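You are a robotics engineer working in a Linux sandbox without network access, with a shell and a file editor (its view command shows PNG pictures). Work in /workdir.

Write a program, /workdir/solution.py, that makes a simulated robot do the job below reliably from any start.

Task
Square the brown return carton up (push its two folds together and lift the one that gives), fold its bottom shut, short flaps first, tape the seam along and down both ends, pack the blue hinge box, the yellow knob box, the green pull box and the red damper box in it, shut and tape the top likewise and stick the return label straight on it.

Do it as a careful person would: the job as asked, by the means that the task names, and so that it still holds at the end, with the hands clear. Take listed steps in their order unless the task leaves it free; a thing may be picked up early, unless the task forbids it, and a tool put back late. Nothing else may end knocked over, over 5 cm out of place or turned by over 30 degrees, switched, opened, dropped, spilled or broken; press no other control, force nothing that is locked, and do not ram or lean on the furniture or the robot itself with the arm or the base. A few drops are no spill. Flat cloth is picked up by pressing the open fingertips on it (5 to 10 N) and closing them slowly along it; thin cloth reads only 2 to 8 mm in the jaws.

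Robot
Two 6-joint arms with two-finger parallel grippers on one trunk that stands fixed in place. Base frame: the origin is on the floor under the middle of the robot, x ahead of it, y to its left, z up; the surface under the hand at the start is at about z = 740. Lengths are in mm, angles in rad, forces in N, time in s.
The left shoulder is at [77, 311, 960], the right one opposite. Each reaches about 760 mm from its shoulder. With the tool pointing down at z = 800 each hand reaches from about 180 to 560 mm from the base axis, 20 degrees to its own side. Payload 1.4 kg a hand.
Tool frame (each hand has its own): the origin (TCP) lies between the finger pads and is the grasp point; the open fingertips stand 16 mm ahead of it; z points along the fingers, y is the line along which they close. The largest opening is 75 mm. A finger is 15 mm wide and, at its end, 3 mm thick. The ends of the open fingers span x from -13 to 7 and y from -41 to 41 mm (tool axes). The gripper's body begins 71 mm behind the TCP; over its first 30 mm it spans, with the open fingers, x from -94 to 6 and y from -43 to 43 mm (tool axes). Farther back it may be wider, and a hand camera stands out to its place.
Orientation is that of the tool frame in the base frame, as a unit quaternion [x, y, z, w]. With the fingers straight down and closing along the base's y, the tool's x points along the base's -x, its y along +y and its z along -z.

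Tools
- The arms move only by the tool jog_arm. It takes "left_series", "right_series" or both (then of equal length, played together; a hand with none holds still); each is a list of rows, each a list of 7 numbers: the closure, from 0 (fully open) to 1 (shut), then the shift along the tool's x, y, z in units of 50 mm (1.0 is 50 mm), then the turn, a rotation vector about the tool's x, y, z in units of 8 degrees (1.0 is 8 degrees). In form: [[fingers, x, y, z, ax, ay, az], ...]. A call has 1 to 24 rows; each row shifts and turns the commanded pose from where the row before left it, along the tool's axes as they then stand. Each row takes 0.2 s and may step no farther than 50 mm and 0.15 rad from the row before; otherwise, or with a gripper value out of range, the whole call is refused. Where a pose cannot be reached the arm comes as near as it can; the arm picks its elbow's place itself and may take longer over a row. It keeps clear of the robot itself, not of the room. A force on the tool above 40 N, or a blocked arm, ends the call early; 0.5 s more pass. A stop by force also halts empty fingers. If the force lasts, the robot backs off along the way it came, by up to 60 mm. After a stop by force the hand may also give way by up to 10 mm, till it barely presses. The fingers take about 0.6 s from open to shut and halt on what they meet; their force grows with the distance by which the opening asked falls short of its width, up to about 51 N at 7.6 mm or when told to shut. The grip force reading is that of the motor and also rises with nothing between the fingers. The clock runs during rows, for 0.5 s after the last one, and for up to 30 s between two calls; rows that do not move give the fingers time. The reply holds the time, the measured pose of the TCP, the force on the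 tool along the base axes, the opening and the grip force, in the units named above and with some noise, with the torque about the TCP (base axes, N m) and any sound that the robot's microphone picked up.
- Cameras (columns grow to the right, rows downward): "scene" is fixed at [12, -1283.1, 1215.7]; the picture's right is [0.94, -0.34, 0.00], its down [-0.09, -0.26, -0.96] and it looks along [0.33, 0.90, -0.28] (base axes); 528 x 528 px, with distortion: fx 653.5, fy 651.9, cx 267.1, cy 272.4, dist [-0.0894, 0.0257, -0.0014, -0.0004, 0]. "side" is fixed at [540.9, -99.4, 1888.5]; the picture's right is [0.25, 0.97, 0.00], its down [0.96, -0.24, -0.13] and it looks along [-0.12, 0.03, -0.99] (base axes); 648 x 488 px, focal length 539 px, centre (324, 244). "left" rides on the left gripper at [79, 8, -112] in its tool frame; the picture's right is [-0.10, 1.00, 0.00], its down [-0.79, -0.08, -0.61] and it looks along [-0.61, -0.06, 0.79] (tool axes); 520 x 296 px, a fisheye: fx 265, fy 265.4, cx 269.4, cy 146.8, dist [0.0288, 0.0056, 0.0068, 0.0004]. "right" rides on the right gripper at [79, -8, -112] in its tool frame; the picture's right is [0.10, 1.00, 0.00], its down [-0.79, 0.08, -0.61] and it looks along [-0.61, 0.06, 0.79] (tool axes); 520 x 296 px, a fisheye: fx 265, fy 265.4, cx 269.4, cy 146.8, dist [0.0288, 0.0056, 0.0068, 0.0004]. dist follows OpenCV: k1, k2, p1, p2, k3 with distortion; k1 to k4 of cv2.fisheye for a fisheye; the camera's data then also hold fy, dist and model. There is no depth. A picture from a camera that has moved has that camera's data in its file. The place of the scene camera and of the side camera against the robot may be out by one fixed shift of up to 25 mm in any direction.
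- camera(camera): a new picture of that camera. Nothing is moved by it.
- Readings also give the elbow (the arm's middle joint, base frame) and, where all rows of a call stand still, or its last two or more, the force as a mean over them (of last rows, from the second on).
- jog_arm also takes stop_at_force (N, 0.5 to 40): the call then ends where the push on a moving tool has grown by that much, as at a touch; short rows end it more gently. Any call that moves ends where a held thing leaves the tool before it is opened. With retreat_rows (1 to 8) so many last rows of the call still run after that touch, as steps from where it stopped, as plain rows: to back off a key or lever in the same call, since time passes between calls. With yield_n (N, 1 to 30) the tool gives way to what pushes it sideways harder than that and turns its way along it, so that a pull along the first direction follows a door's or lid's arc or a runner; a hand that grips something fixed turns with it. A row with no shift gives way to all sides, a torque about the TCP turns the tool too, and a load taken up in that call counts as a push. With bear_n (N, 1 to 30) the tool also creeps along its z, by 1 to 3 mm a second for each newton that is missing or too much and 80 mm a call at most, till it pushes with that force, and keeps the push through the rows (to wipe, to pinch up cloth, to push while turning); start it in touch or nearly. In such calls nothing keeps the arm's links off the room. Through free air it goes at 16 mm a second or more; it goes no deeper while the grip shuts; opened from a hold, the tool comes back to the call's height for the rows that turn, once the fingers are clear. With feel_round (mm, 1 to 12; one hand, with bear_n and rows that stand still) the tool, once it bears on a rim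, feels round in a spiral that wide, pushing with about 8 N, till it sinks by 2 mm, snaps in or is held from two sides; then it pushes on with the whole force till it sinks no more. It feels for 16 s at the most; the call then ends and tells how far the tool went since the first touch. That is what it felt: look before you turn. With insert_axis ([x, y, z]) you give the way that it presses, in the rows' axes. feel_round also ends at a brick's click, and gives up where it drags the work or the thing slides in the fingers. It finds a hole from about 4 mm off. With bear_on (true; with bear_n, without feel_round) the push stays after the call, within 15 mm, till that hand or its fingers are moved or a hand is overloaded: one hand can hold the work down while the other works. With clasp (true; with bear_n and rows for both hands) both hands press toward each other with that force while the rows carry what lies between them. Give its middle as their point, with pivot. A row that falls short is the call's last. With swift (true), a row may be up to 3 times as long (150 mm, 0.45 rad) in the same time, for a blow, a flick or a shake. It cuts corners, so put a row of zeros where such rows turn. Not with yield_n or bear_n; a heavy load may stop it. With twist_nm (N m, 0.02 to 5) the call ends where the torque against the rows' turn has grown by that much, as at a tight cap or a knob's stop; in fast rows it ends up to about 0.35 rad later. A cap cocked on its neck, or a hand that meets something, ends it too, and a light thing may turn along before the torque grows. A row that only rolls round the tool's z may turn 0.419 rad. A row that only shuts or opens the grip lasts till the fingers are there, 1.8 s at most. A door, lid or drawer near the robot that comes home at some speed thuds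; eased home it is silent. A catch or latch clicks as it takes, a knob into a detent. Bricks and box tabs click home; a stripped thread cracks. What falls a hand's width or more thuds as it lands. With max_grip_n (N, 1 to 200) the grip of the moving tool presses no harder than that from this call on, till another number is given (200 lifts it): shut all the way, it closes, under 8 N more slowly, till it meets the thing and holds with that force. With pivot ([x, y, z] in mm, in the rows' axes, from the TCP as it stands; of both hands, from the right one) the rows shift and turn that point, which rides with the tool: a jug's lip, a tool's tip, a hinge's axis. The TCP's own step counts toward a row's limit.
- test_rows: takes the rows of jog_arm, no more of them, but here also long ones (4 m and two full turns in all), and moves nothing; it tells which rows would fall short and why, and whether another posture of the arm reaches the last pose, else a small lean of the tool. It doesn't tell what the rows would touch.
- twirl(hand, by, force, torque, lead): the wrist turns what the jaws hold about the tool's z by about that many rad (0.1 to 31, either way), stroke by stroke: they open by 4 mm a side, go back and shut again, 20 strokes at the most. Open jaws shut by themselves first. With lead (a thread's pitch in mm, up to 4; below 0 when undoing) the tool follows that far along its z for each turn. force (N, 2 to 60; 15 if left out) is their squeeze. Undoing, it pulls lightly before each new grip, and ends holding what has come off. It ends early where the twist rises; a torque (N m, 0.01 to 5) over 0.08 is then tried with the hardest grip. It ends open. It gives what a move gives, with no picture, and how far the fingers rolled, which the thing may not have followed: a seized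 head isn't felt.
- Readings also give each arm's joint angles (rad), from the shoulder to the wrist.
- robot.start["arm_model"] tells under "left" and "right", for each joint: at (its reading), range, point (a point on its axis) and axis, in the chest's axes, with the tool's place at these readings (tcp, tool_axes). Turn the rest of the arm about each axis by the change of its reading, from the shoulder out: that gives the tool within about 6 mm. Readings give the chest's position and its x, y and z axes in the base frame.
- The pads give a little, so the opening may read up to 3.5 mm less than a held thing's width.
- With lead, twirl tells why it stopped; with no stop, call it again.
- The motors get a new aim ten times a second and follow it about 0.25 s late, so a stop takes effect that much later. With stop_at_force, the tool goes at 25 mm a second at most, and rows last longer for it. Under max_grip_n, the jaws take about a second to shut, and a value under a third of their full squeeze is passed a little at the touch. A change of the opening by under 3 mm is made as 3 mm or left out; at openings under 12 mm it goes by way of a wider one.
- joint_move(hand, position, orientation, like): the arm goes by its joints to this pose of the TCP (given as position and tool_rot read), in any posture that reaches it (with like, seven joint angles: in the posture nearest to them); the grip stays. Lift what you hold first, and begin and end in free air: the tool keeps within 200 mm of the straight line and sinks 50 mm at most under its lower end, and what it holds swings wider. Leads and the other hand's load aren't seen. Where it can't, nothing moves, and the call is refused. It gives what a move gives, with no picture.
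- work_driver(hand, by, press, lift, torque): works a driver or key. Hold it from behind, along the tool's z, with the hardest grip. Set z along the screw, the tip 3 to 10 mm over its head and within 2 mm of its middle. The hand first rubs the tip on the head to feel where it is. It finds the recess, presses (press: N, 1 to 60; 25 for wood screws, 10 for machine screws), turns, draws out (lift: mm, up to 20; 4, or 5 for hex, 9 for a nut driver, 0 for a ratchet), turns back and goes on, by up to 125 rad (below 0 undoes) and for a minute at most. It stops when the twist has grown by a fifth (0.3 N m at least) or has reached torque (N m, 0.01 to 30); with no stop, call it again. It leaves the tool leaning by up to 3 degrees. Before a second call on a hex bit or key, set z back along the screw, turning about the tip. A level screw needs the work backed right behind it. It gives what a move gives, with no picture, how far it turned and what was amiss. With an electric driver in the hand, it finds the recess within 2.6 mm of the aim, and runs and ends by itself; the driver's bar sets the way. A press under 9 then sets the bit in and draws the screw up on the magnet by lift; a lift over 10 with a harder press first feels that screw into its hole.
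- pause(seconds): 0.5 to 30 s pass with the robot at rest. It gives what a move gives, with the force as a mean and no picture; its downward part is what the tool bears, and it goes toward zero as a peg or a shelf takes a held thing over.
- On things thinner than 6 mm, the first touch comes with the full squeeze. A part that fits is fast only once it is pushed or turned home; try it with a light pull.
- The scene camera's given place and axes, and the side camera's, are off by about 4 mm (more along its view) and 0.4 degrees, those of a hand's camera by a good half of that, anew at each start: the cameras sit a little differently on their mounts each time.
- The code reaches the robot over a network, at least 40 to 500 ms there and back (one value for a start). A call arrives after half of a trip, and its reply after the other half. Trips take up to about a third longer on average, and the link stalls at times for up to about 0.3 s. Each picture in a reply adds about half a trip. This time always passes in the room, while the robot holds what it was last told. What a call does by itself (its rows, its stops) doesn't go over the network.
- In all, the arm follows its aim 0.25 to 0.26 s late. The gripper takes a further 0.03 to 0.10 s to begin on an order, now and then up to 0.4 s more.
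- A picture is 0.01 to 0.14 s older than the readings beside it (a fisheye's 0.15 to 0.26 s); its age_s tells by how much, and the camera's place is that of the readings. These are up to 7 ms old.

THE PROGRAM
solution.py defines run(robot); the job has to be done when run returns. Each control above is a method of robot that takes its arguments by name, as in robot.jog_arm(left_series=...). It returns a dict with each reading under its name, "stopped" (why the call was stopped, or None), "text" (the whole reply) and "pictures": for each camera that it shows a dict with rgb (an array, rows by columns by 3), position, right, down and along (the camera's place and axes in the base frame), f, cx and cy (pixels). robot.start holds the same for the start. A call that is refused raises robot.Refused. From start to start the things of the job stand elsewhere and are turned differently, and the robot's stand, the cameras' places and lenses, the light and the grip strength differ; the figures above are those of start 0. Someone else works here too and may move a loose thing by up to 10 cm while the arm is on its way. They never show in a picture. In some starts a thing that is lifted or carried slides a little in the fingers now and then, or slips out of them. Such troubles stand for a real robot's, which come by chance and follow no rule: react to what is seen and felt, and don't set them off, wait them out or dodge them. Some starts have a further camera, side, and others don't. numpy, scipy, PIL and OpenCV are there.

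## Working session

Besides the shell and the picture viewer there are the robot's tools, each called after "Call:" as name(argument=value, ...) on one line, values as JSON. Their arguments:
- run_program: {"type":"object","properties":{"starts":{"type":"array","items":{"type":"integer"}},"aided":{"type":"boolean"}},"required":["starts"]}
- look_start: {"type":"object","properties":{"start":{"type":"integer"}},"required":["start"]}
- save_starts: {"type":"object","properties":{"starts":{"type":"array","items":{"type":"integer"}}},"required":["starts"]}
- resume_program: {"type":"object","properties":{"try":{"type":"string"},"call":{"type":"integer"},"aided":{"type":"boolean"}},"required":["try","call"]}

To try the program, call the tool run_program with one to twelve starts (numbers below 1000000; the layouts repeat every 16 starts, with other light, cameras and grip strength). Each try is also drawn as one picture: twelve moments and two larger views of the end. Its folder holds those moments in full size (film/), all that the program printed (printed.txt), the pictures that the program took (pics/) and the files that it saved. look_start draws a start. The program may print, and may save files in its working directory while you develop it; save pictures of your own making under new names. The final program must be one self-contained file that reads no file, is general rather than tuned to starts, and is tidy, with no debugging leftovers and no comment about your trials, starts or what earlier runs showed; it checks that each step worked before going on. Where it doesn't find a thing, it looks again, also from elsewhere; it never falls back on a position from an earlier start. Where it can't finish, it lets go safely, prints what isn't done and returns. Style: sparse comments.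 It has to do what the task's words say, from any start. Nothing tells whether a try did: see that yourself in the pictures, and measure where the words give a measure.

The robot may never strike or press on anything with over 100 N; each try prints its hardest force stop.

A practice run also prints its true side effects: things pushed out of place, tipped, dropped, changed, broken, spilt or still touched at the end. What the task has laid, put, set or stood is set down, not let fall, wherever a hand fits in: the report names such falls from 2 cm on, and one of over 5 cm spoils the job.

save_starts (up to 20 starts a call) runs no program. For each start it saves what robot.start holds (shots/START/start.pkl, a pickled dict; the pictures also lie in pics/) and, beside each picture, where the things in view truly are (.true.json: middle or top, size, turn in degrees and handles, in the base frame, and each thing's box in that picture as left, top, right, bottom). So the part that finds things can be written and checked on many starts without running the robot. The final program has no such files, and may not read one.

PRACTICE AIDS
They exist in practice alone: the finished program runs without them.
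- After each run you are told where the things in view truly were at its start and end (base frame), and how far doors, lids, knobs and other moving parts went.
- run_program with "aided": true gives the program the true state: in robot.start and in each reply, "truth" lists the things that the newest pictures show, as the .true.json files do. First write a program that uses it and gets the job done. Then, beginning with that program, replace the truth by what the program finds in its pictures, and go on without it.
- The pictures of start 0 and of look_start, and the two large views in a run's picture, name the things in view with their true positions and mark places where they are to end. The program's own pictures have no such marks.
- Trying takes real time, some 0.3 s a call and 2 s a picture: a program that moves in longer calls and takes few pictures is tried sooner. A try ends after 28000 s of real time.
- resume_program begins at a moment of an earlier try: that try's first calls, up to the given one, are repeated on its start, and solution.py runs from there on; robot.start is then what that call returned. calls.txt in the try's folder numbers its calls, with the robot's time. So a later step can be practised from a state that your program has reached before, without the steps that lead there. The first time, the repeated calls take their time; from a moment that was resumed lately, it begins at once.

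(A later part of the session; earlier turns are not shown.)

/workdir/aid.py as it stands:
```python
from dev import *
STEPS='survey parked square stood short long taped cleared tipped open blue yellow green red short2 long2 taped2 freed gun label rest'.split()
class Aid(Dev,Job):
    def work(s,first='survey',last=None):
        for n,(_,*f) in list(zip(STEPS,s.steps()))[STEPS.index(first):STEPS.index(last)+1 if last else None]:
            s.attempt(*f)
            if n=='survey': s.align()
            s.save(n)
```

```bash
cd /workdir; cat endsheet.py lastpics.py; python3 endsheet.py 135 11; cp v/a.png v/end.png; python3 lastpics.py 135 5 113 114 115 116 117 118; cp v/a.png v/l1.png; python3 lastpics.py 135 5 119 120 121 122 123 124; cp v/a.png v/l2.png
```

```text
import sys,glob,cv2,numpy as np
run=sys.argv[1]; k=sys.argv[2]
ims=[]
for d in sorted(glob.glob(f'runs/{run}_start*')):
    f=sorted(glob.glob(d+f'/film/{k}_*.png'))[-1]
    im=cv2.imread(f); print(f,im.shape)
    im=cv2.resize(im,(480,480),interpolation=cv2.INTER_AREA)
    cv2.putText(im,d.split('_')[-1],(3,18),0,.6,(0,255,0),2); ims.append(im)
while len(ims)%4: ims.append(ims[0]*0)
cv2.imwrite('v/a.png',np.vstack([np.hstack(ims[i:i+4]) for i in range(0,len(ims),4)]))
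import sys,glob,cv2,numpy as np,re
run=sys.argv[1]; n=int(sys.argv[2]); starts=sys.argv[3:]
rows=[]
for s in starts:
    d=glob.glob(f'runs/{run}_start{s}')[0]
    fs=sorted(glob.glob(d+'/pics/*.png'),key=lambda f:int(re.match(r'\d+',f.split('/')[-1]).group()))
    ims=[]
    for f in fs[-n:]:
        im=cv2.imread(f); im=cv2.resize(im,(390,222),interpolation=cv2.INTER_AREA)
        cv2.putText(im,s+' '+f.split('/')[-1][:-4],(3,15),0,.5,(0,255,0),2); ims.append(im)
    rows.append(np.hstack(ims))
cv2.imwrite('v/a.png',np.vstack(rows))
runs/135_start113/film/11_2151s.png (400, 640, 3)
runs/135_start114/film/11_2120s.png (400, 640, 3)
runs/135_start115/film/11_2433s.png (400, 640, 3)
runs/135_start116/film/11_2079s.png (400, 640, 3)
runs/135_start117/film/11_2302s.png (400, 640, 3)
runs/135_start118/film/11_2136s.png (400, 640, 3)
runs/135_start119/film/11_2742s.png (400, 640, 3)
runs/135_start120/film/11_2018s.png (400, 640, 3)
runs/135_start121/film/11_2304s.png (400, 640, 3)
runs/135_start122/film/11_2411s.png (400, 640, 3)
runs/135_start123/film/11_2588s.png (400, 640, 3)
runs/135_start124/film/11_2613s.png (400, 640, 3)
```

View /workdir/v/end.png

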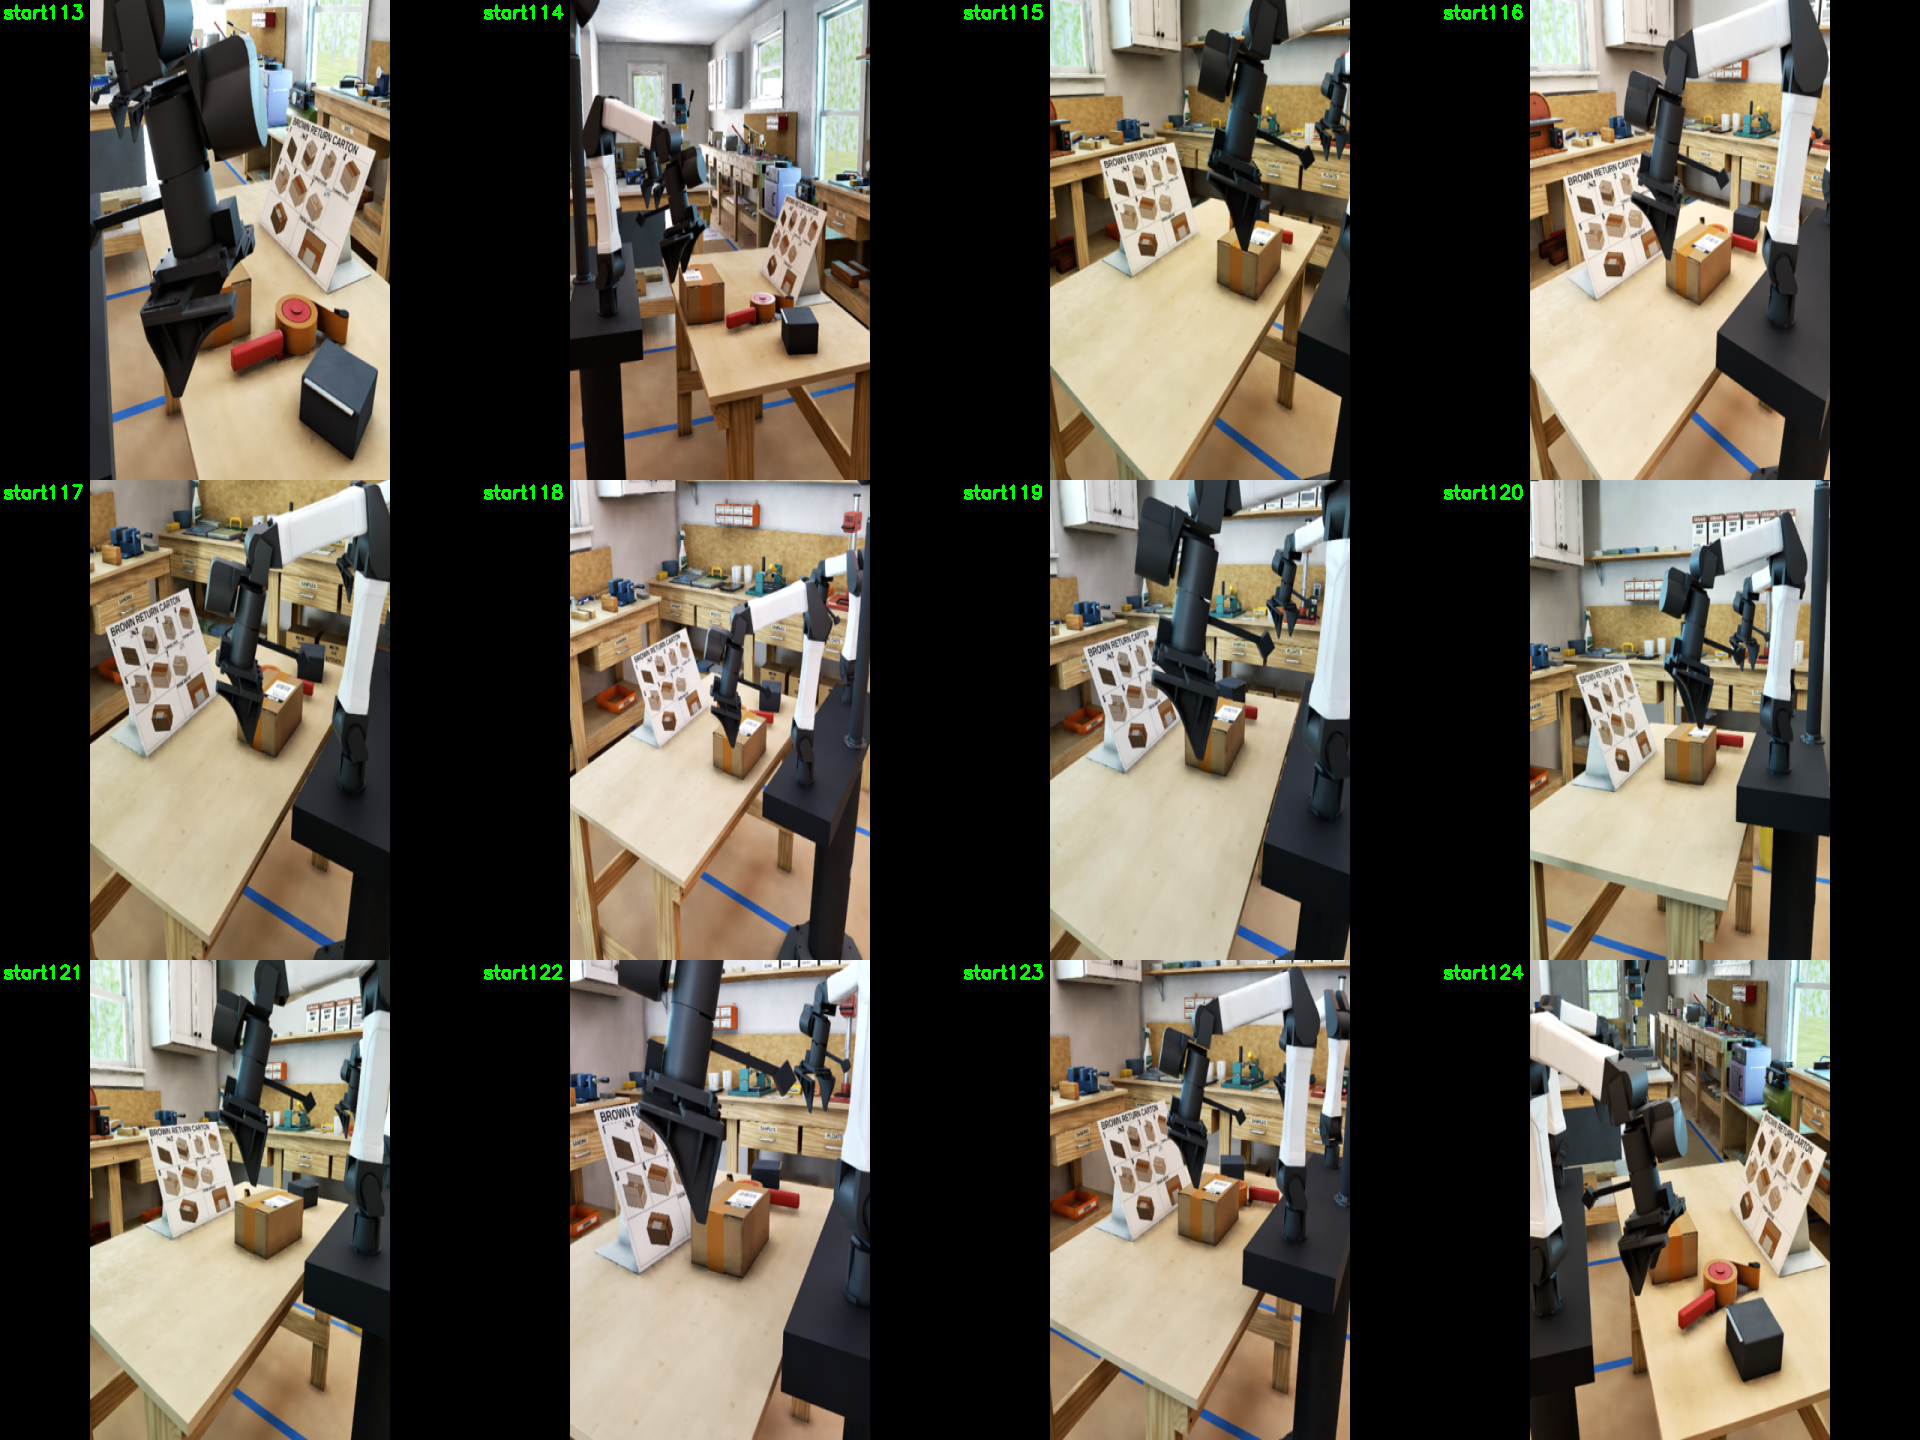

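View /workdir/v/l1.png

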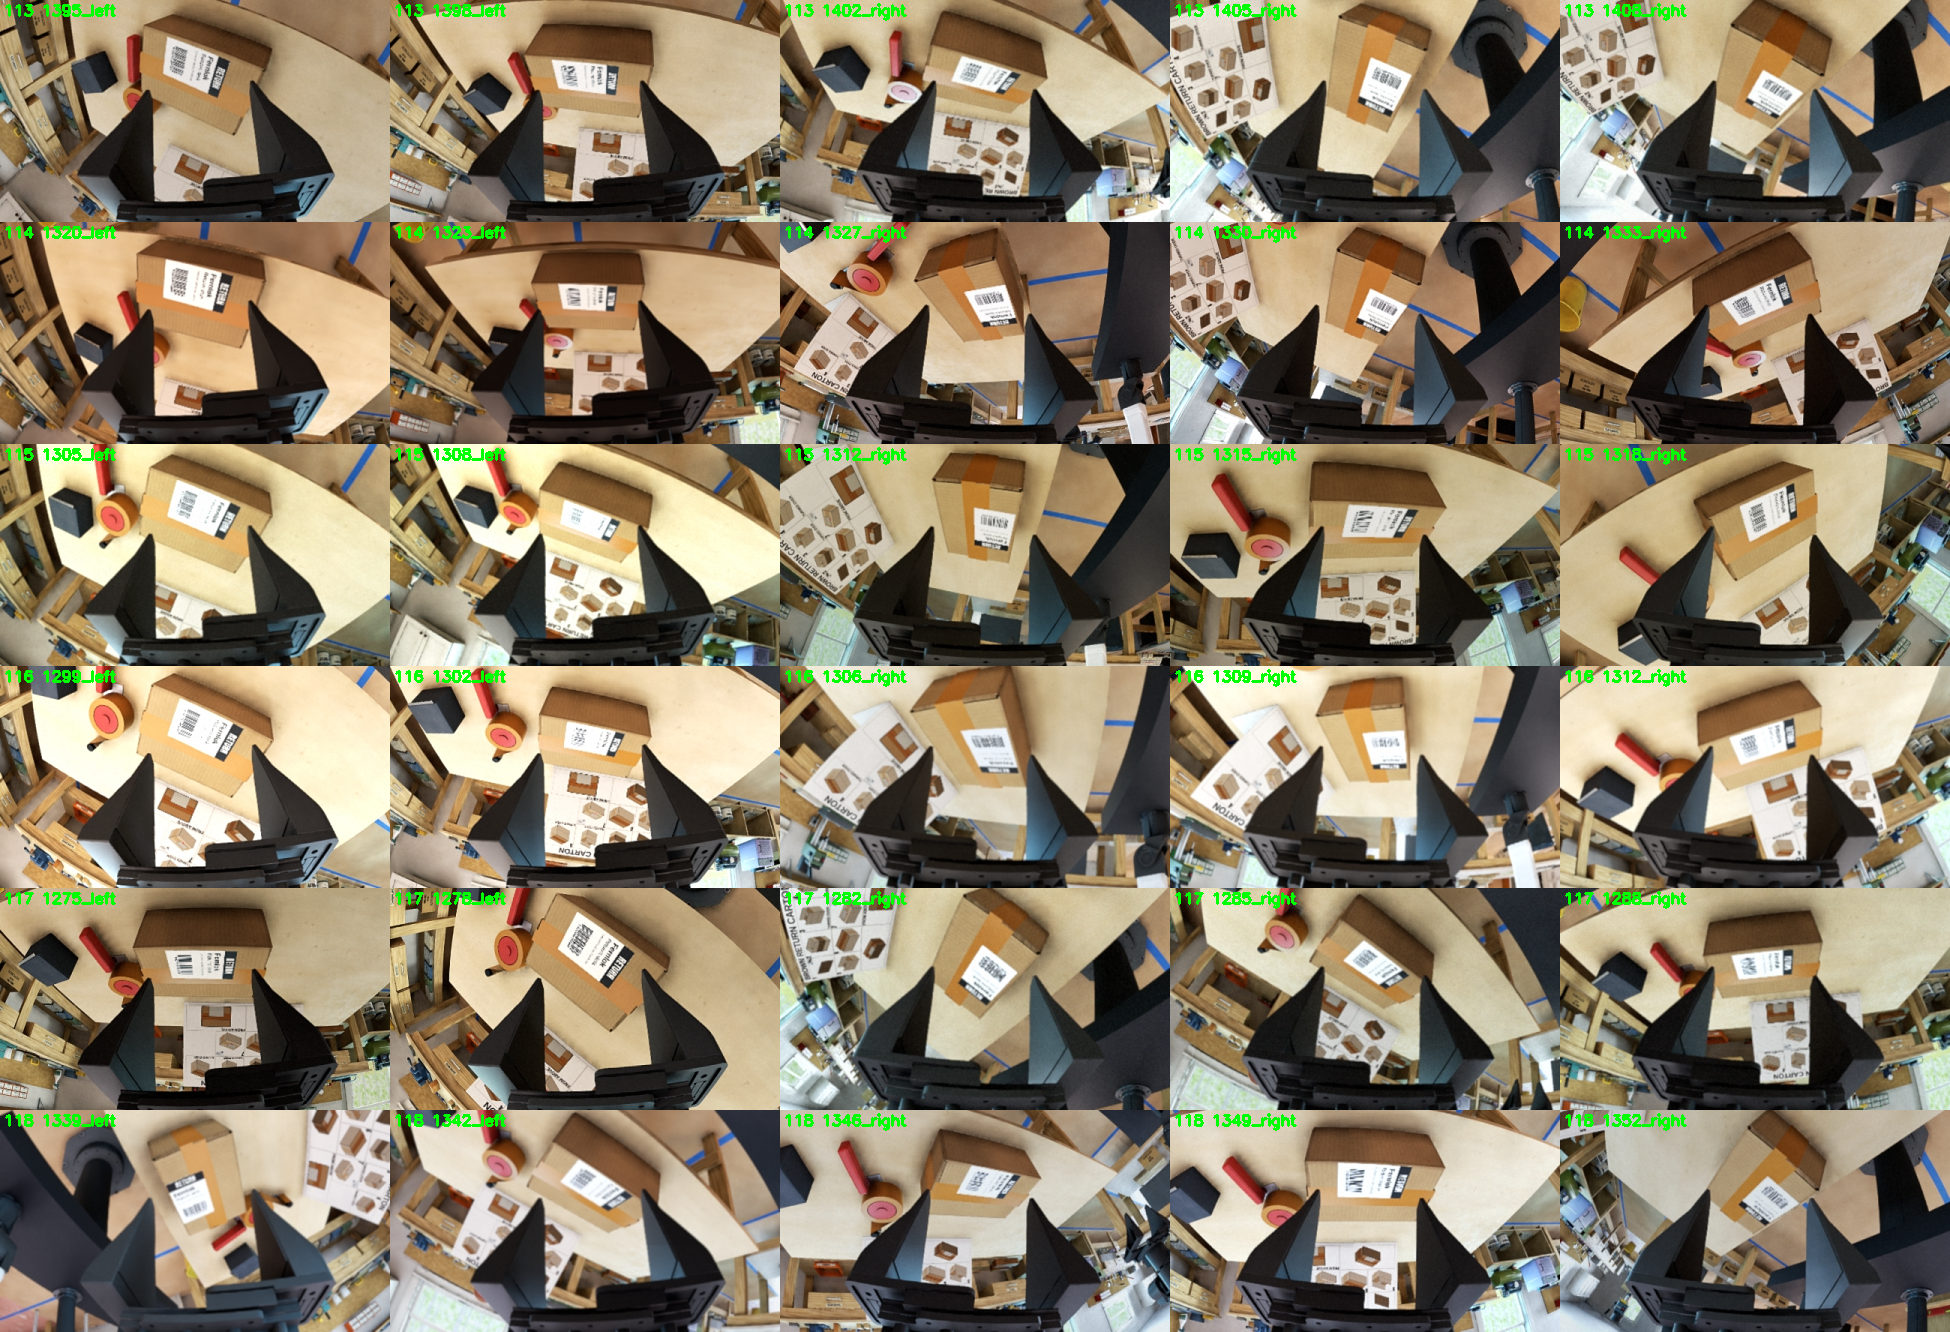

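View /workdir/v/l2.png

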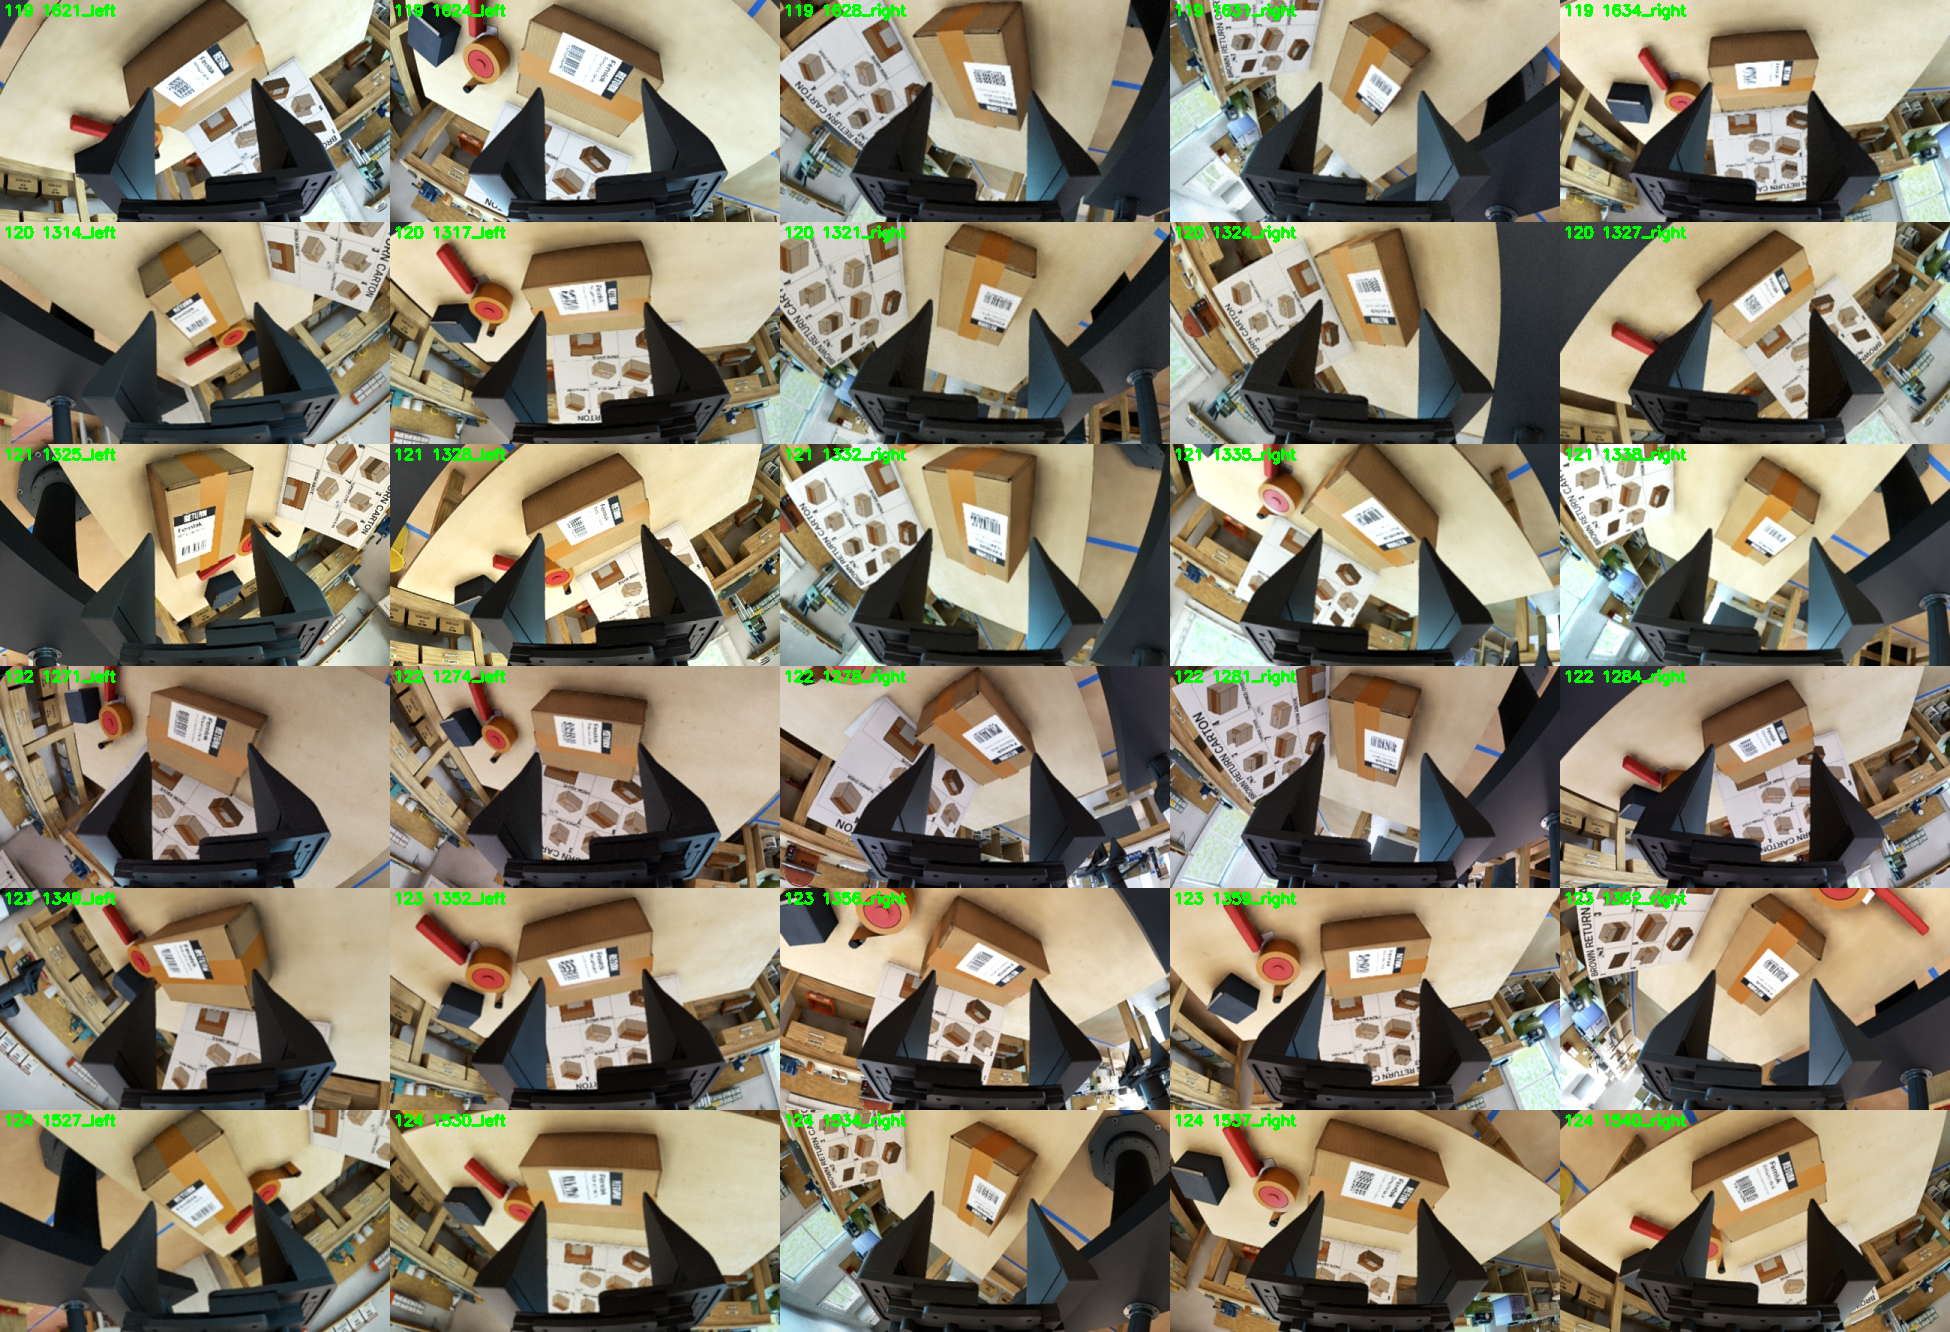

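```bash
cd /workdir; cp sol_aid.py solution.py; cat solution.py
```

```text
import sys; sys.path.insert(0,'/workdir')
from aid import *
def main(b): b.take(b.robot.start); b.work()
def run(robot): guard(Aid(robot),main)
```

Call:
run_program(starts=[125,126,127,128,129,130,131,132,133,134,135,136], aided=true)

```text
start 125: the program ran to its end; ended at 2063 s after 1301 calls; force stops 0; side effects: none; picture: runs/136_start125/film.png
truly, at the start (base frame, mm): brown return carton middle [371.0, 115.0, 742.0], turned -94.0 degrees; blue hinge box middle [349.0, 321.0, 759.0], turned 55.0 degrees; brown return carton inside top [326.0, 119.0, 818.0], turned -94.0 degrees; yellow knob box middle [324.0, 516.0, 759.0], turned -161.0 degrees; green pull box middle [555.0, 361.0, 755.0], turned 11.0 degrees; red damper box middle [472.0, 525.0, 754.0], turned 67.0 degrees; return label middle [551.0, -436.0, 815.0], turned -65.0 degrees; brown return carton back bottom flap middle [271.0, -27.0, 751.0], turned to 0.0 degrees (shut 90.0, open 0.0); brown return carton back wall middle [359.0, -34.0, 751.0], turned to 178.0 degrees (shut 90.0, open 0.0); brown return carton front bottom flap middle [282.0, 122.0, 742.0], turned to 0.0 degrees (shut 90.0, open 0.0); brown return carton left bottom flap middle [289.0, 157.0, 748.0], turned to 0.0 degrees (shut 90.0, open 0.0); brown return carton back top flap middle [448.0, -41.0, 751.0], turned to 0.0 degrees (shut 90.0, open 0.0); brown return carton left wall middle [373.0, 150.0, 748.0], turned to 2.0 degrees (shut 90.0, open 0.0); brown return carton front top flap middle [459.0, 109.0, 742.0], turned to 0.0 degrees (shut 90.0, open 0.0); brown return carton left top flap middle [458.0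, 144.0, 748.0], turned to 0.0 degrees (shut 90.0, open 0.0); red tape gun middle [502.0, -266.0, 769.0], turned -4.0 degrees
truly, at the end (base frame, mm): brown return carton middle [519.0, -20.0, 792.0], turned -89.0 degrees; blue hinge box middle [479.0, -5.0, 766.0], turned -88.0 degrees; brown return carton inside top [443.0, -21.0, 748.0], turned -89.0 degrees; yellow knob box middle [491.0, 2.0, 804.0], turned 91.0 degrees; green pull box middle [409.0, -8.0, 762.0], turned -89.0 degrees; red damper box middle [414.0, -5.0, 791.0], turned -89.0 degrees; return label middle [406.0, -19.0, 845.0], turned -1.0 degrees; label feeder middle [575.0, -425.0, 777.0], turned -65.0 degrees; red tape gun middle [498.0, -265.0, 769.0], turned -3.0 degrees; brown return carton right wall middle [444.0, -131.0, 792.0], turned to 91.4 degrees (shut 90.0, open 0.0); brown return carton right top flap middle [445.0, -93.0, 837.0], turned to 93.8 degrees (shut 90.0, open 0.0); brown return carton left wall middle [440.0, 92.0, 792.0], turned to 91.4 degrees (shut 90.0, open 0.0)
truly, parts that move: brown return carton back bottom flap turns from 90 (shut) to 0 (open) degrees: 0 at the start, -10.9 to 90.6 on the way, 90 at the end; brown return carton back wall turns from 90 (shut) to 0 (open) degrees: 178 at the start, 46.6 to 178 on the way, 88.6 at the end; brown return carton front bottom flap turns from 90 (shut) to 0 (open) degrees: 0 at the start, -1 to 90.5 on the way, 90 at the end; brown return carton left bottom flap turns from 90 (shut) to 0 (open) degrees: 0 at the start, 0 to 154.7 on the way, 89.7 at the end; brown return carton back top flap turns from 90 (shut) to 0 (open) degrees: 0 at the start, -0.7 to 90.4 on the way, 90.2 at the end; brown return carton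 left wall turns from 90 (shut) to 0 (open) degrees: 2 at the start, 2 to 133.4 on the way, 91.4 at the end; brown return carton front top flap turns from 90 (shut) to 0 (open) degrees: 0 at the start, -8.7 to 90.4 on the way, 90.2 at the end; brown return carton left top flap turns from 90 (shut) to 0 (open) degrees: 0 at the start, -4.8 to 100.9 on the way, 89.9 at the end

start 126: the program ran to its end; ended at 2221 s after 1356 calls; force stops 0; side effects: none; picture: runs/136_start126/film.png
truly, at the start (base frame, mm): brown return carton middle [460.0, 101.0, 742.0], turned -102.0 degrees; blue hinge box middle [371.0, 365.0, 759.0], turned -2.0 degrees; brown return carton inside top [416.0, 110.0, 818.0], turned -102.0 degrees; yellow knob box middle [491.0, 294.0, 759.0], turned 118.0 degrees; green pull box middle [617.0, 329.0, 755.0], turned -30.0 degrees; red damper box middle [679.0, 219.0, 754.0], turned 100.0 degrees; return label middle [680.0, -436.0, 815.0], turned -89.0 degrees; brown return carton back bottom flap middle [342.0, -27.0, 751.0], turned to 0.0 degrees (shut 90.0, open 0.0); brown return carton left bottom flap middle [384.0, 153.0, 748.0], turned to 0.0 degrees (shut 90.0, open 0.0); brown return carton front bottom flap middle [373.0, 120.0, 742.0], turned to 0.0 degrees (shut 90.0, open 0.0); brown return carton back wall middle [429.0, -45.0, 751.0], turned to 178.0 degrees (shut 90.0, open 0.0); brown return carton left wall middle [467.0, 136.0, 748.0], turned to 2.0 degrees (shut 90.0, open 0.0); brown return carton back top flap middle [516.0, -64.0, 751.0], turned to 0.0 degrees (shut 90.0, open 0.0); brown return carton left top flap middle [550.0, 118.0, 748.0], turned to 0.0 degrees (shut 90.0,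 open 0.0); brown return carton front top flap middle [547.0, 83.0, 742.0], turned to 0.0 degrees (shut 90.0, open 0.0); red tape gun middle [517.0, -265.0, 769.0], turned 4.0 degrees
truly, at the end (base frame, mm): brown return carton middle [517.0, -24.0, 792.0], turned -90.0 degrees; blue hinge box middle [478.0, -13.0, 766.0], turned -93.0 degrees; brown return carton inside top [441.0, -23.0, 748.0], turned -90.0 degrees; yellow knob box middle [484.0, -11.0, 804.0], turned -94.0 degrees; green pull box middle [406.0, -7.0, 762.0], turned -90.0 degrees; red damper box middle [409.0, -8.0, 791.0], turned -90.0 degrees; return label middle [406.0, -32.0, 845.0], turned -1.0 degrees; red tape gun middle [507.0, -269.0, 769.0], turned 4.0 degrees; brown return carton right wall middle [440.0, -137.0, 792.0], turned to 88.8 degrees (shut 90.0, open 0.0); brown return carton right top flap middle [440.0, -99.0, 837.0], turned to 93.5 degrees (shut 90.0, open 0.0); brown return carton left wall middle [441.0, 87.0, 792.0], turned to 88.8 degrees (shut 90.0, open 0.0)
truly, parts that move: brown return carton back bottom flap turns from 90 (shut) to 0 (open) degrees: 0 at the start, -10.9 to 90.6 on the way, 90 at the end; brown return carton left bottom flap turns from 90 (shut) to 0 (open) degrees: 0 at the start, 0 to 153.8 on the way, 89.7 at the end; brown return carton front bottom flap turns from 90 (shut) to 0 (open) degrees: 0 at the start, -0.9 to 90.8 on the way, 90 at the end; brown return carton back wall turns from 90 (shut) to 0 (open) degrees: 178 at the start, 47.5 to 178 on the way, 91.2 at the end; brown return carton left wall turns from 90 (shut) to 0 (open) degrees: 2 at the start, 2 to 132.5 on the way, 88.8 at the end; brown return carton back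 top flap turns from 90 (shut) to 0 (open) degrees: 0 at the start, -0.5 to 90.5 on the way, 90.2 at the end; brown return carton left top flap turns from 90 (shut) to 0 (open) degrees: 0 at the start, -4.6 to 100.9 on the way, 89.9 at the end; brown return carton front top flap turns from 90 (shut) to 0 (open) degrees: 0 at the start, -9.2 to 90.4 on the way, 90.2 at the end

start 127: the program ran to its end; ended at 2371 s after 1347 calls; force stops 1, the hardest at 40 N; side effects: none; picture: runs/136_start127/film.png
truly, at the start (base frame, mm): brown return carton middle [440.0, 160.0, 742.0], turned -90.0 degrees; blue hinge box middle [363.0, 513.0, 759.0], turned -101.0 degrees; brown return carton inside top [395.0, 160.0, 818.0], turned -90.0 degrees; yellow knob box middle [456.0, 558.0, 759.0], turned 101.0 degrees; green pull box middle [642.0, 350.0, 755.0], turned -172.0 degrees; red damper box middle [511.0, 418.0, 754.0], turned 86.0 degrees; return label middle [525.0, -355.0, 815.0], turned -90.0 degrees; brown return carton back bottom flap middle [351.0, 10.0, 751.0], turned to 0.0 degrees (shut 90.0, open 0.0); brown return carton right bottom flap middle [355.0, -25.0, 744.0], turned to -0.0 degrees (shut 90.0, open 0.0); brown return carton back wall middle [440.0, 10.0, 751.0], turned to 178.0 degrees (shut 90.0, open 0.0); brown return carton right wall middle [440.0, -25.0, 744.0], turned to 2.0 degrees (shut 90.0, open 0.0); brown return carton front bottom flap middle [351.0, 160.0, 742.0], turned to 0.0 degrees (shut 90.0, open 0.0); brown return carton left bottom flap middle [355.0, 195.0, 748.0], turned to 0.0 degrees (shut 90.0, open 0.0); brown return carton back top flap middle [529.0, 10.0, 751.0], turned to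 0.0 degrees (shut 90.0, open 0.0); brown return carton left wall middle [440.0, 195.0, 748.0], turned to 2.0 degrees (shut 90.0, open 0.0); red tape gun middle [474.0, -206.0, 769.0], turned 10.0 degrees
truly, at the end (base frame, mm): brown return carton middle [521.0, 41.0, 792.0], turned -89.0 degrees; blue hinge box middle [481.0, 54.0, 766.0], turned 90.0 degrees; brown return carton inside top [444.0, 40.0, 748.0], turned -89.0 degrees; yellow knob box middle [489.0, 54.0, 804.0], turned -90.0 degrees; green pull box middle [409.0, 50.0, 762.0], turned 91.0 degrees; red damper box middle [416.0, 54.0, 791.0], turned -89.0 degrees; return label middle [410.0, 40.0, 845.0], turned 0.0 degrees; label feeder middle [551.0, -355.0, 777.0], turned -90.0 degrees; red tape gun middle [469.0, -210.0, 769.0], turned 10.0 degrees; brown return carton left wall middle [442.0, 153.0, 792.0], turned to 90.7 degrees (shut 90.0, open 0.0); brown return carton left top flap middle [442.0, 114.0, 839.0], turned to 89.9 degrees (shut 90.0, open 0.0); brown return carton left bottom flap middle [442.0, 114.0, 745.0], turned to 89.7 degrees (shut 90.0, open 0.0)
truly, parts that move: brown return carton back bottom flap turns from 90 (shut) to 0 (open) degrees: 0 at the start, -9.7 to 90.6 on the way, 90 at the end; brown return carton right bottom flap turns from 90 (shut) to 0 (open) degrees: -0 at the start, -0 to 153.7 on the way, 89.7 at the end; brown return carton back wall turns from 90 (shut) to 0 (open) degrees: 178 at the start, 47 to 178 on the way, 89.3 at the end; brown return carton right wall turns from 90 (shut) to 0 (open) degrees: 2 at the start, 2 to 133 on the way, 90.7 at the end; brown return carton front bottom flap turns from 90 (shut) to 0 (open) degrees: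 0 at the start, -1.1 to 90.6 on the way, 90 at the end; brown return carton left bottom flap turns from 90 (shut) to 0 (open) degrees: 0 at the start, 0 to 153.8 on the way, 89.7 at the end; brown return carton back top flap turns from 90 (shut) to 0 (open) degrees: 0 at the start, -0.3 to 90.5 on the way, 90.2 at the end; brown return carton left wall turns from 90 (shut) to 0 (open) degrees: 2 at the start, 2 to 133 on the way, 90.7 at the end

start 128: the program ran to its end; ended at 2674 s after 1397 calls; force stops 0; side effects: none; picture: runs/136_start128/film.png
truly, at the start (base frame, mm): brown return carton middle [417.0, -74.0, 742.0], turned -14.0 degrees; blue hinge box middle [365.0, 320.0, 759.0], turned 141.0 degrees; brown return carton inside top [406.0, -117.0, 818.0], turned -14.0 degrees; yellow knob box middle [632.0, 295.0, 759.0], turned -140.0 degrees; green pull box middle [611.0, 143.0, 755.0], turned -161.0 degrees; red damper box middle [434.0, 185.0, 754.0], turned -39.0 degrees; return label middle [471.0, -536.0, 815.0], turned -78.0 degrees; brown return carton left bottom flap middle [362.0, -148.0, 748.0], turned to 0.0 degrees (shut 90.0, open 0.0); brown return carton front bottom flap middle [395.0, -160.0, 742.0], turned to 0.0 degrees (shut 90.0, open 0.0); brown return carton left wall middle [383.0, -66.0, 748.0], turned to 2.0 degrees (shut 90.0, open 0.0); brown return carton left top flap middle [404.0, 17.0, 748.0], turned to 0.0 degrees (shut 90.0, open 0.0); brown return carton front top flap middle [439.0, 12.0, 742.0], turned to 0.0 degrees (shut 90.0, open 0.0); red tape gun middle [468.0, -315.0, 769.0], turned -12.0 degrees; brown return carton back bottom flap middle [540.0, -197.0, 751.0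], turned to 0.0 degrees (shut 90.0, open 0.0); brown return carton back wall middle [562.0, -111.0, 751.0], turned to 178.0 degrees (shut 90.0, open 0.0); brown return carton right bottom flap middle [575.0, -202.0, 744.0], turned to -0.0 degrees (shut 90.0, open 0.0)
truly, at the end (base frame, mm): brown return carton middle [516.0, -22.0, 792.0], turned -91.0 degrees; blue hinge box middle [473.0, -8.0, 766.0], turned 89.0 degrees; brown return carton inside top [439.0, -21.0, 748.0], turned -91.0 degrees; yellow knob box middle [485.0, -5.0, 804.0], turned 88.0 degrees; green pull box middle [405.0, -10.0, 762.0], turned 90.0 degrees; red damper box middle [407.0, -8.0, 791.0], turned -91.0 degrees; return label middle [402.0, -21.0, 845.0], turned -2.0 degrees; label feeder middle [496.0, -530.0, 777.0], turned -78.0 degrees; red tape gun middle [464.0, -314.0, 769.0], turned -11.0 degrees; brown return carton right wall middle [438.0, -131.0, 792.0], turned to 91.9 degrees (shut 90.0, open 0.0); brown return carton right top flap middle [440.0, -92.0, 837.0], turned to 93.2 degrees (shut 90.0, open 0.0); brown return carton left wall middle [440.0, 93.0, 792.0], turned to 91.9 degrees (shut 90.0, open 0.0)
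truly, parts that move: brown return carton left bottom flap turns from 90 (shut) to 0 (open) degrees: 0 at the start, 0 to 154.7 on the way, 89.7 at the end; brown return carton front bottom flap turns from 90 (shut) to 0 (open) degrees: 0 at the start, -1.3 to 90.6 on the way, 90 at the end; brown return carton left wall turns from 90 (shut) to 0 (open) degrees: 2 at the start, 2 to 133.7 on the way, 91.9 at the end; brown return carton left top flap turns from 90 (shut) to 0 (open) degrees: 0 at the start, -1.7 to 101.1 on the way, 89.9 at the end; brown return carton front top flap turns from 90 (shut) to 0 (open) degrees: 0 at the start, -9.4 to 90.4 on the way, 90.2 at the end; brown return carton back bottom flap turns from 90 (shut) to 0 (open) degrees: 0 at the start, -9.9 to 90.5 on the way, 90 at the end; brown return carton back wall turns from 90 (shut) to 0 (open) degrees: 178 at the start, 46.3 to 178 on the way, 88.1 at the end; brown return carton right bottom flap turns from 90 (shut) to 0 (open) degrees: -0 at the start, -0 to 153.9 on the way, 89.7 at the end

start 129: the program ran to its end; ended at 2659 s after 1383 calls; force stops 0; side effects: none; picture: runs/136_start129/film.png
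truly, at the start (base frame, mm): brown return carton middle [509.0, 154.0, 742.0], turned -93.0 degrees; blue hinge box middle [502.0, 345.0, 759.0], turned 64.0 degrees; brown return carton inside top [464.0, 156.0, 818.0], turned -93.0 degrees; yellow knob box middle [750.0, 413.0, 759.0], turned 97.0 degrees; green pull box middle [523.0, 512.0, 755.0], turned -48.0 degrees; red damper box middle [682.0, 186.0, 754.0], turned 134.0 degrees; return label middle [572.0, -398.0, 815.0], turned -61.0 degrees; brown return carton back bottom flap middle [413.0, 9.0, 751.0], turned to 0.0 degrees (shut 90.0, open 0.0); brown return carton right bottom flap middle [416.0, -27.0, 744.0], turned to -0.0 degrees (shut 90.0, open 0.0); brown return carton front bottom flap middle [420.0, 158.0, 742.0], turned to 0.0 degrees (shut 90.0, open 0.0); brown return carton back wall middle [502.0, 5.0, 751.0], turned to 178.0 degrees (shut 90.0, open 0.0); brown return carton right wall middle [501.0, -31.0, 744.0], turned to 2.0 degrees (shut 90.0, open 0.0); brown return carton left bottom flap middle [425.0, 193.0, 748.0], turned to 0.0 degrees (shut 90.0, open 0.0); brown return carton left wall middle [510.0, 189.0, 748.0], turned to 2.0 degrees (shut 90.0, open 0.0); brown return carton back top flap middle [591.0, 1.0, 751.0], turned to 0.0 degrees (shut 90.0, open 0.0); brown return carton right top flap middle [585.0, -34.0, 744.0], turned to -0.0 degrees (shut 90.0, open 0.0)
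truly, at the end (base frame, mm): brown return carton middle [504.0, -23.0, 792.0], turned -90.0 degrees; blue hinge box middle [464.0, -10.0, 765.0], turned -90.0 degrees; brown return carton inside top [428.0, -24.0, 748.0], turned -90.0 degrees; yellow knob box middle [469.0, -9.0, 803.0], turned -90.0 degrees; green pull box middle [394.0, -12.0, 762.0], turned 91.0 degrees; red damper box middle [394.0, -9.0, 791.0], turned 91.0 degrees; return label middle [395.0, -23.0, 845.0], turned 0.0 degrees; label feeder middle [594.0, -386.0, 777.0], turned -61.0 degrees; brown return carton right wall middle [428.0, -135.0, 792.0], turned to 90.4 degrees (shut 90.0, open 0.0); brown return carton right top flap middle [429.0, -97.0, 837.0], turned to 93.6 degrees (shut 90.0, open 0.0); brown return carton left wall middle [427.0, 89.0, 792.0], turned to 90.4 degrees (shut 90.0, open 0.0)
truly, parts that move: brown return carton back bottom flap turns from 90 (shut) to 0 (open) degrees: 0 at the start, -7.9 to 90.6 on the way, 90 at the end; brown return carton right bottom flap turns from 90 (shut) to 0 (open) degrees: -0 at the start, -0 to 154 on the way, 89.7 at the end; brown return carton front bottom flap turns from 90 (shut) to 0 (open) degrees: 0 at the start, -1.8 to 90.7 on the way, 90 at the end; brown return carton back wall turns from 90 (shut) to 0 (open) degrees: 178 at the start, 45.4 to 178 on the way, 89.6 at the end; brown return carton right wall turns from 90 (shut) to 0 (open) degrees: 2 at the start, 2 to 134.6 on the way, 90.4 at the end; brown return carton left bottom flap turns from 90 (shut) to 0 (open) degrees: 0 at the start, 0 to 154.7 on the way, 89.7 at the end; brown return carton left wall turns from 90 (shut) to 0 (open) degrees: 2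 at the start, 2 to 134.6 on the way, 90.4 at the end; brown return carton back top flap turns from 90 (shut) to 0 (open) degrees: 0 at the start, -1.5 to 90.6 on the way, 90.2 at the end

start 130: the program ran to its end; ended at 2137 s after 1329 calls; force stops 0; side effects: none; picture: runs/136_start130/film.png
truly, at the start (base frame, mm): brown return carton middle [481.0, 154.0, 742.0], turned -81.0 degrees; blue hinge box middle [693.0, 468.0, 759.0], turned -124.0 degrees; brown return carton inside top [437.0, 148.0, 818.0], turned -81.0 degrees; yellow knob box middle [566.0, 566.0, 759.0], turned 174.0 degrees; green pull box middle [677.0, 343.0, 755.0], turned -7.0 degrees; red damper box middle [432.0, 487.0, 754.0], turned 161.0 degrees; return label middle [706.0, -369.0, 815.0], turned -103.0 degrees; brown return carton back bottom flap middle [416.0, -7.0, 751.0], turned to 0.0 degrees (shut 90.0, open 0.0); brown return carton front bottom flap middle [393.0, 141.0, 742.0], turned to 0.0 degrees (shut 90.0, open 0.0); brown return carton left bottom flap middle [391.0, 176.0, 748.0], turned to 0.0 degrees (shut 90.0, open 0.0); brown return carton back wall middle [503.0, 6.0, 751.0], turned to 178.0 degrees (shut 90.0, open 0.0); brown return carton left wall middle [475.0, 189.0, 748.0], turned to 2.0 degrees (shut 90.0, open 0.0); brown return carton back top flap middle [591.0, 20.0, 751.0], turned to 0.0 degrees (shut 90.0, open 0.0); brown return carton front top flap middle [568.0, 168.0, 742.0], turned to 0.0 degrees (shut 90.0, open 0.0); brown return carton left top flap middle [559.0, 202.0, 748.0], turned to 0.0 degrees (shut 90.0, open 0.0)
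truly, at the end (base frame, mm): brown return carton middle [514.0, -22.0, 792.0], turned -91.0 degrees; blue hinge box middle [471.0, -12.0, 766.0], turned 88.0 degrees; brown return carton inside top [437.0, -21.0, 748.0], turned -91.0 degrees; yellow knob box middle [487.0, -9.0, 804.0], turned 89.0 degrees; green pull box middle [406.0, -15.0, 762.0], turned -91.0 degrees; red damper box middle [405.0, -7.0, 791.0], turned 88.0 degrees; return label middle [409.0, -20.0, 845.0], turned -3.0 degrees; brown return carton right wall middle [434.0, -133.0, 792.0], turned to 89.1 degrees (shut 90.0, open 0.0); brown return carton right top flap middle [435.0, -95.0, 837.0], turned to 93.5 degrees (shut 90.0, open 0.0); brown return carton left wall middle [440.0, 90.0, 792.0], turned to 89.1 degrees (shut 90.0, open 0.0)
truly, parts that move: brown return carton back bottom flap turns from 90 (shut) to 0 (open) degrees: 0 at the start, -8 to 90.9 on the way, 90 at the end; brown return carton front bottom flap turns from 90 (shut) to 0 (open) degrees: 0 at the start, -1.2 to 90.9 on the way, 90 at the end; brown return carton left bottom flap turns from 90 (shut) to 0 (open) degrees: 0 at the start, 0 to 154.2 on the way, 89.7 at the end; brown return carton back wall turns from 90 (shut) to 0 (open) degrees: 178 at the start, 46 to 178 on the way, 90.9 at the end; brown return carton left wall turns from 90 (shut) to 0 (open) degrees: 2 at the start, 2 to 134 on the way, 89.1 at the end; brown return carton back top flap turns from 90 (shut) to 0 (open) degrees: 0 at the start, -1.8 to 90.5 on the way, 90.2 at the end; brown return carton front top flap turns from 90 (shut) to 0 (open) degrees: 0 at the start, -7.5 to 90.4 on the way, 90.2 at the end; brown return carton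 left top flap turns from 90 (shut) to 0 (open) degrees: 0 at the start, -3.8 to 101 on the way, 89.9 at the end

start 131: the program ran to its end; ended at 2229 s after 1337 calls; force stops 0; side effects: none; picture: runs/136_start131/film.png
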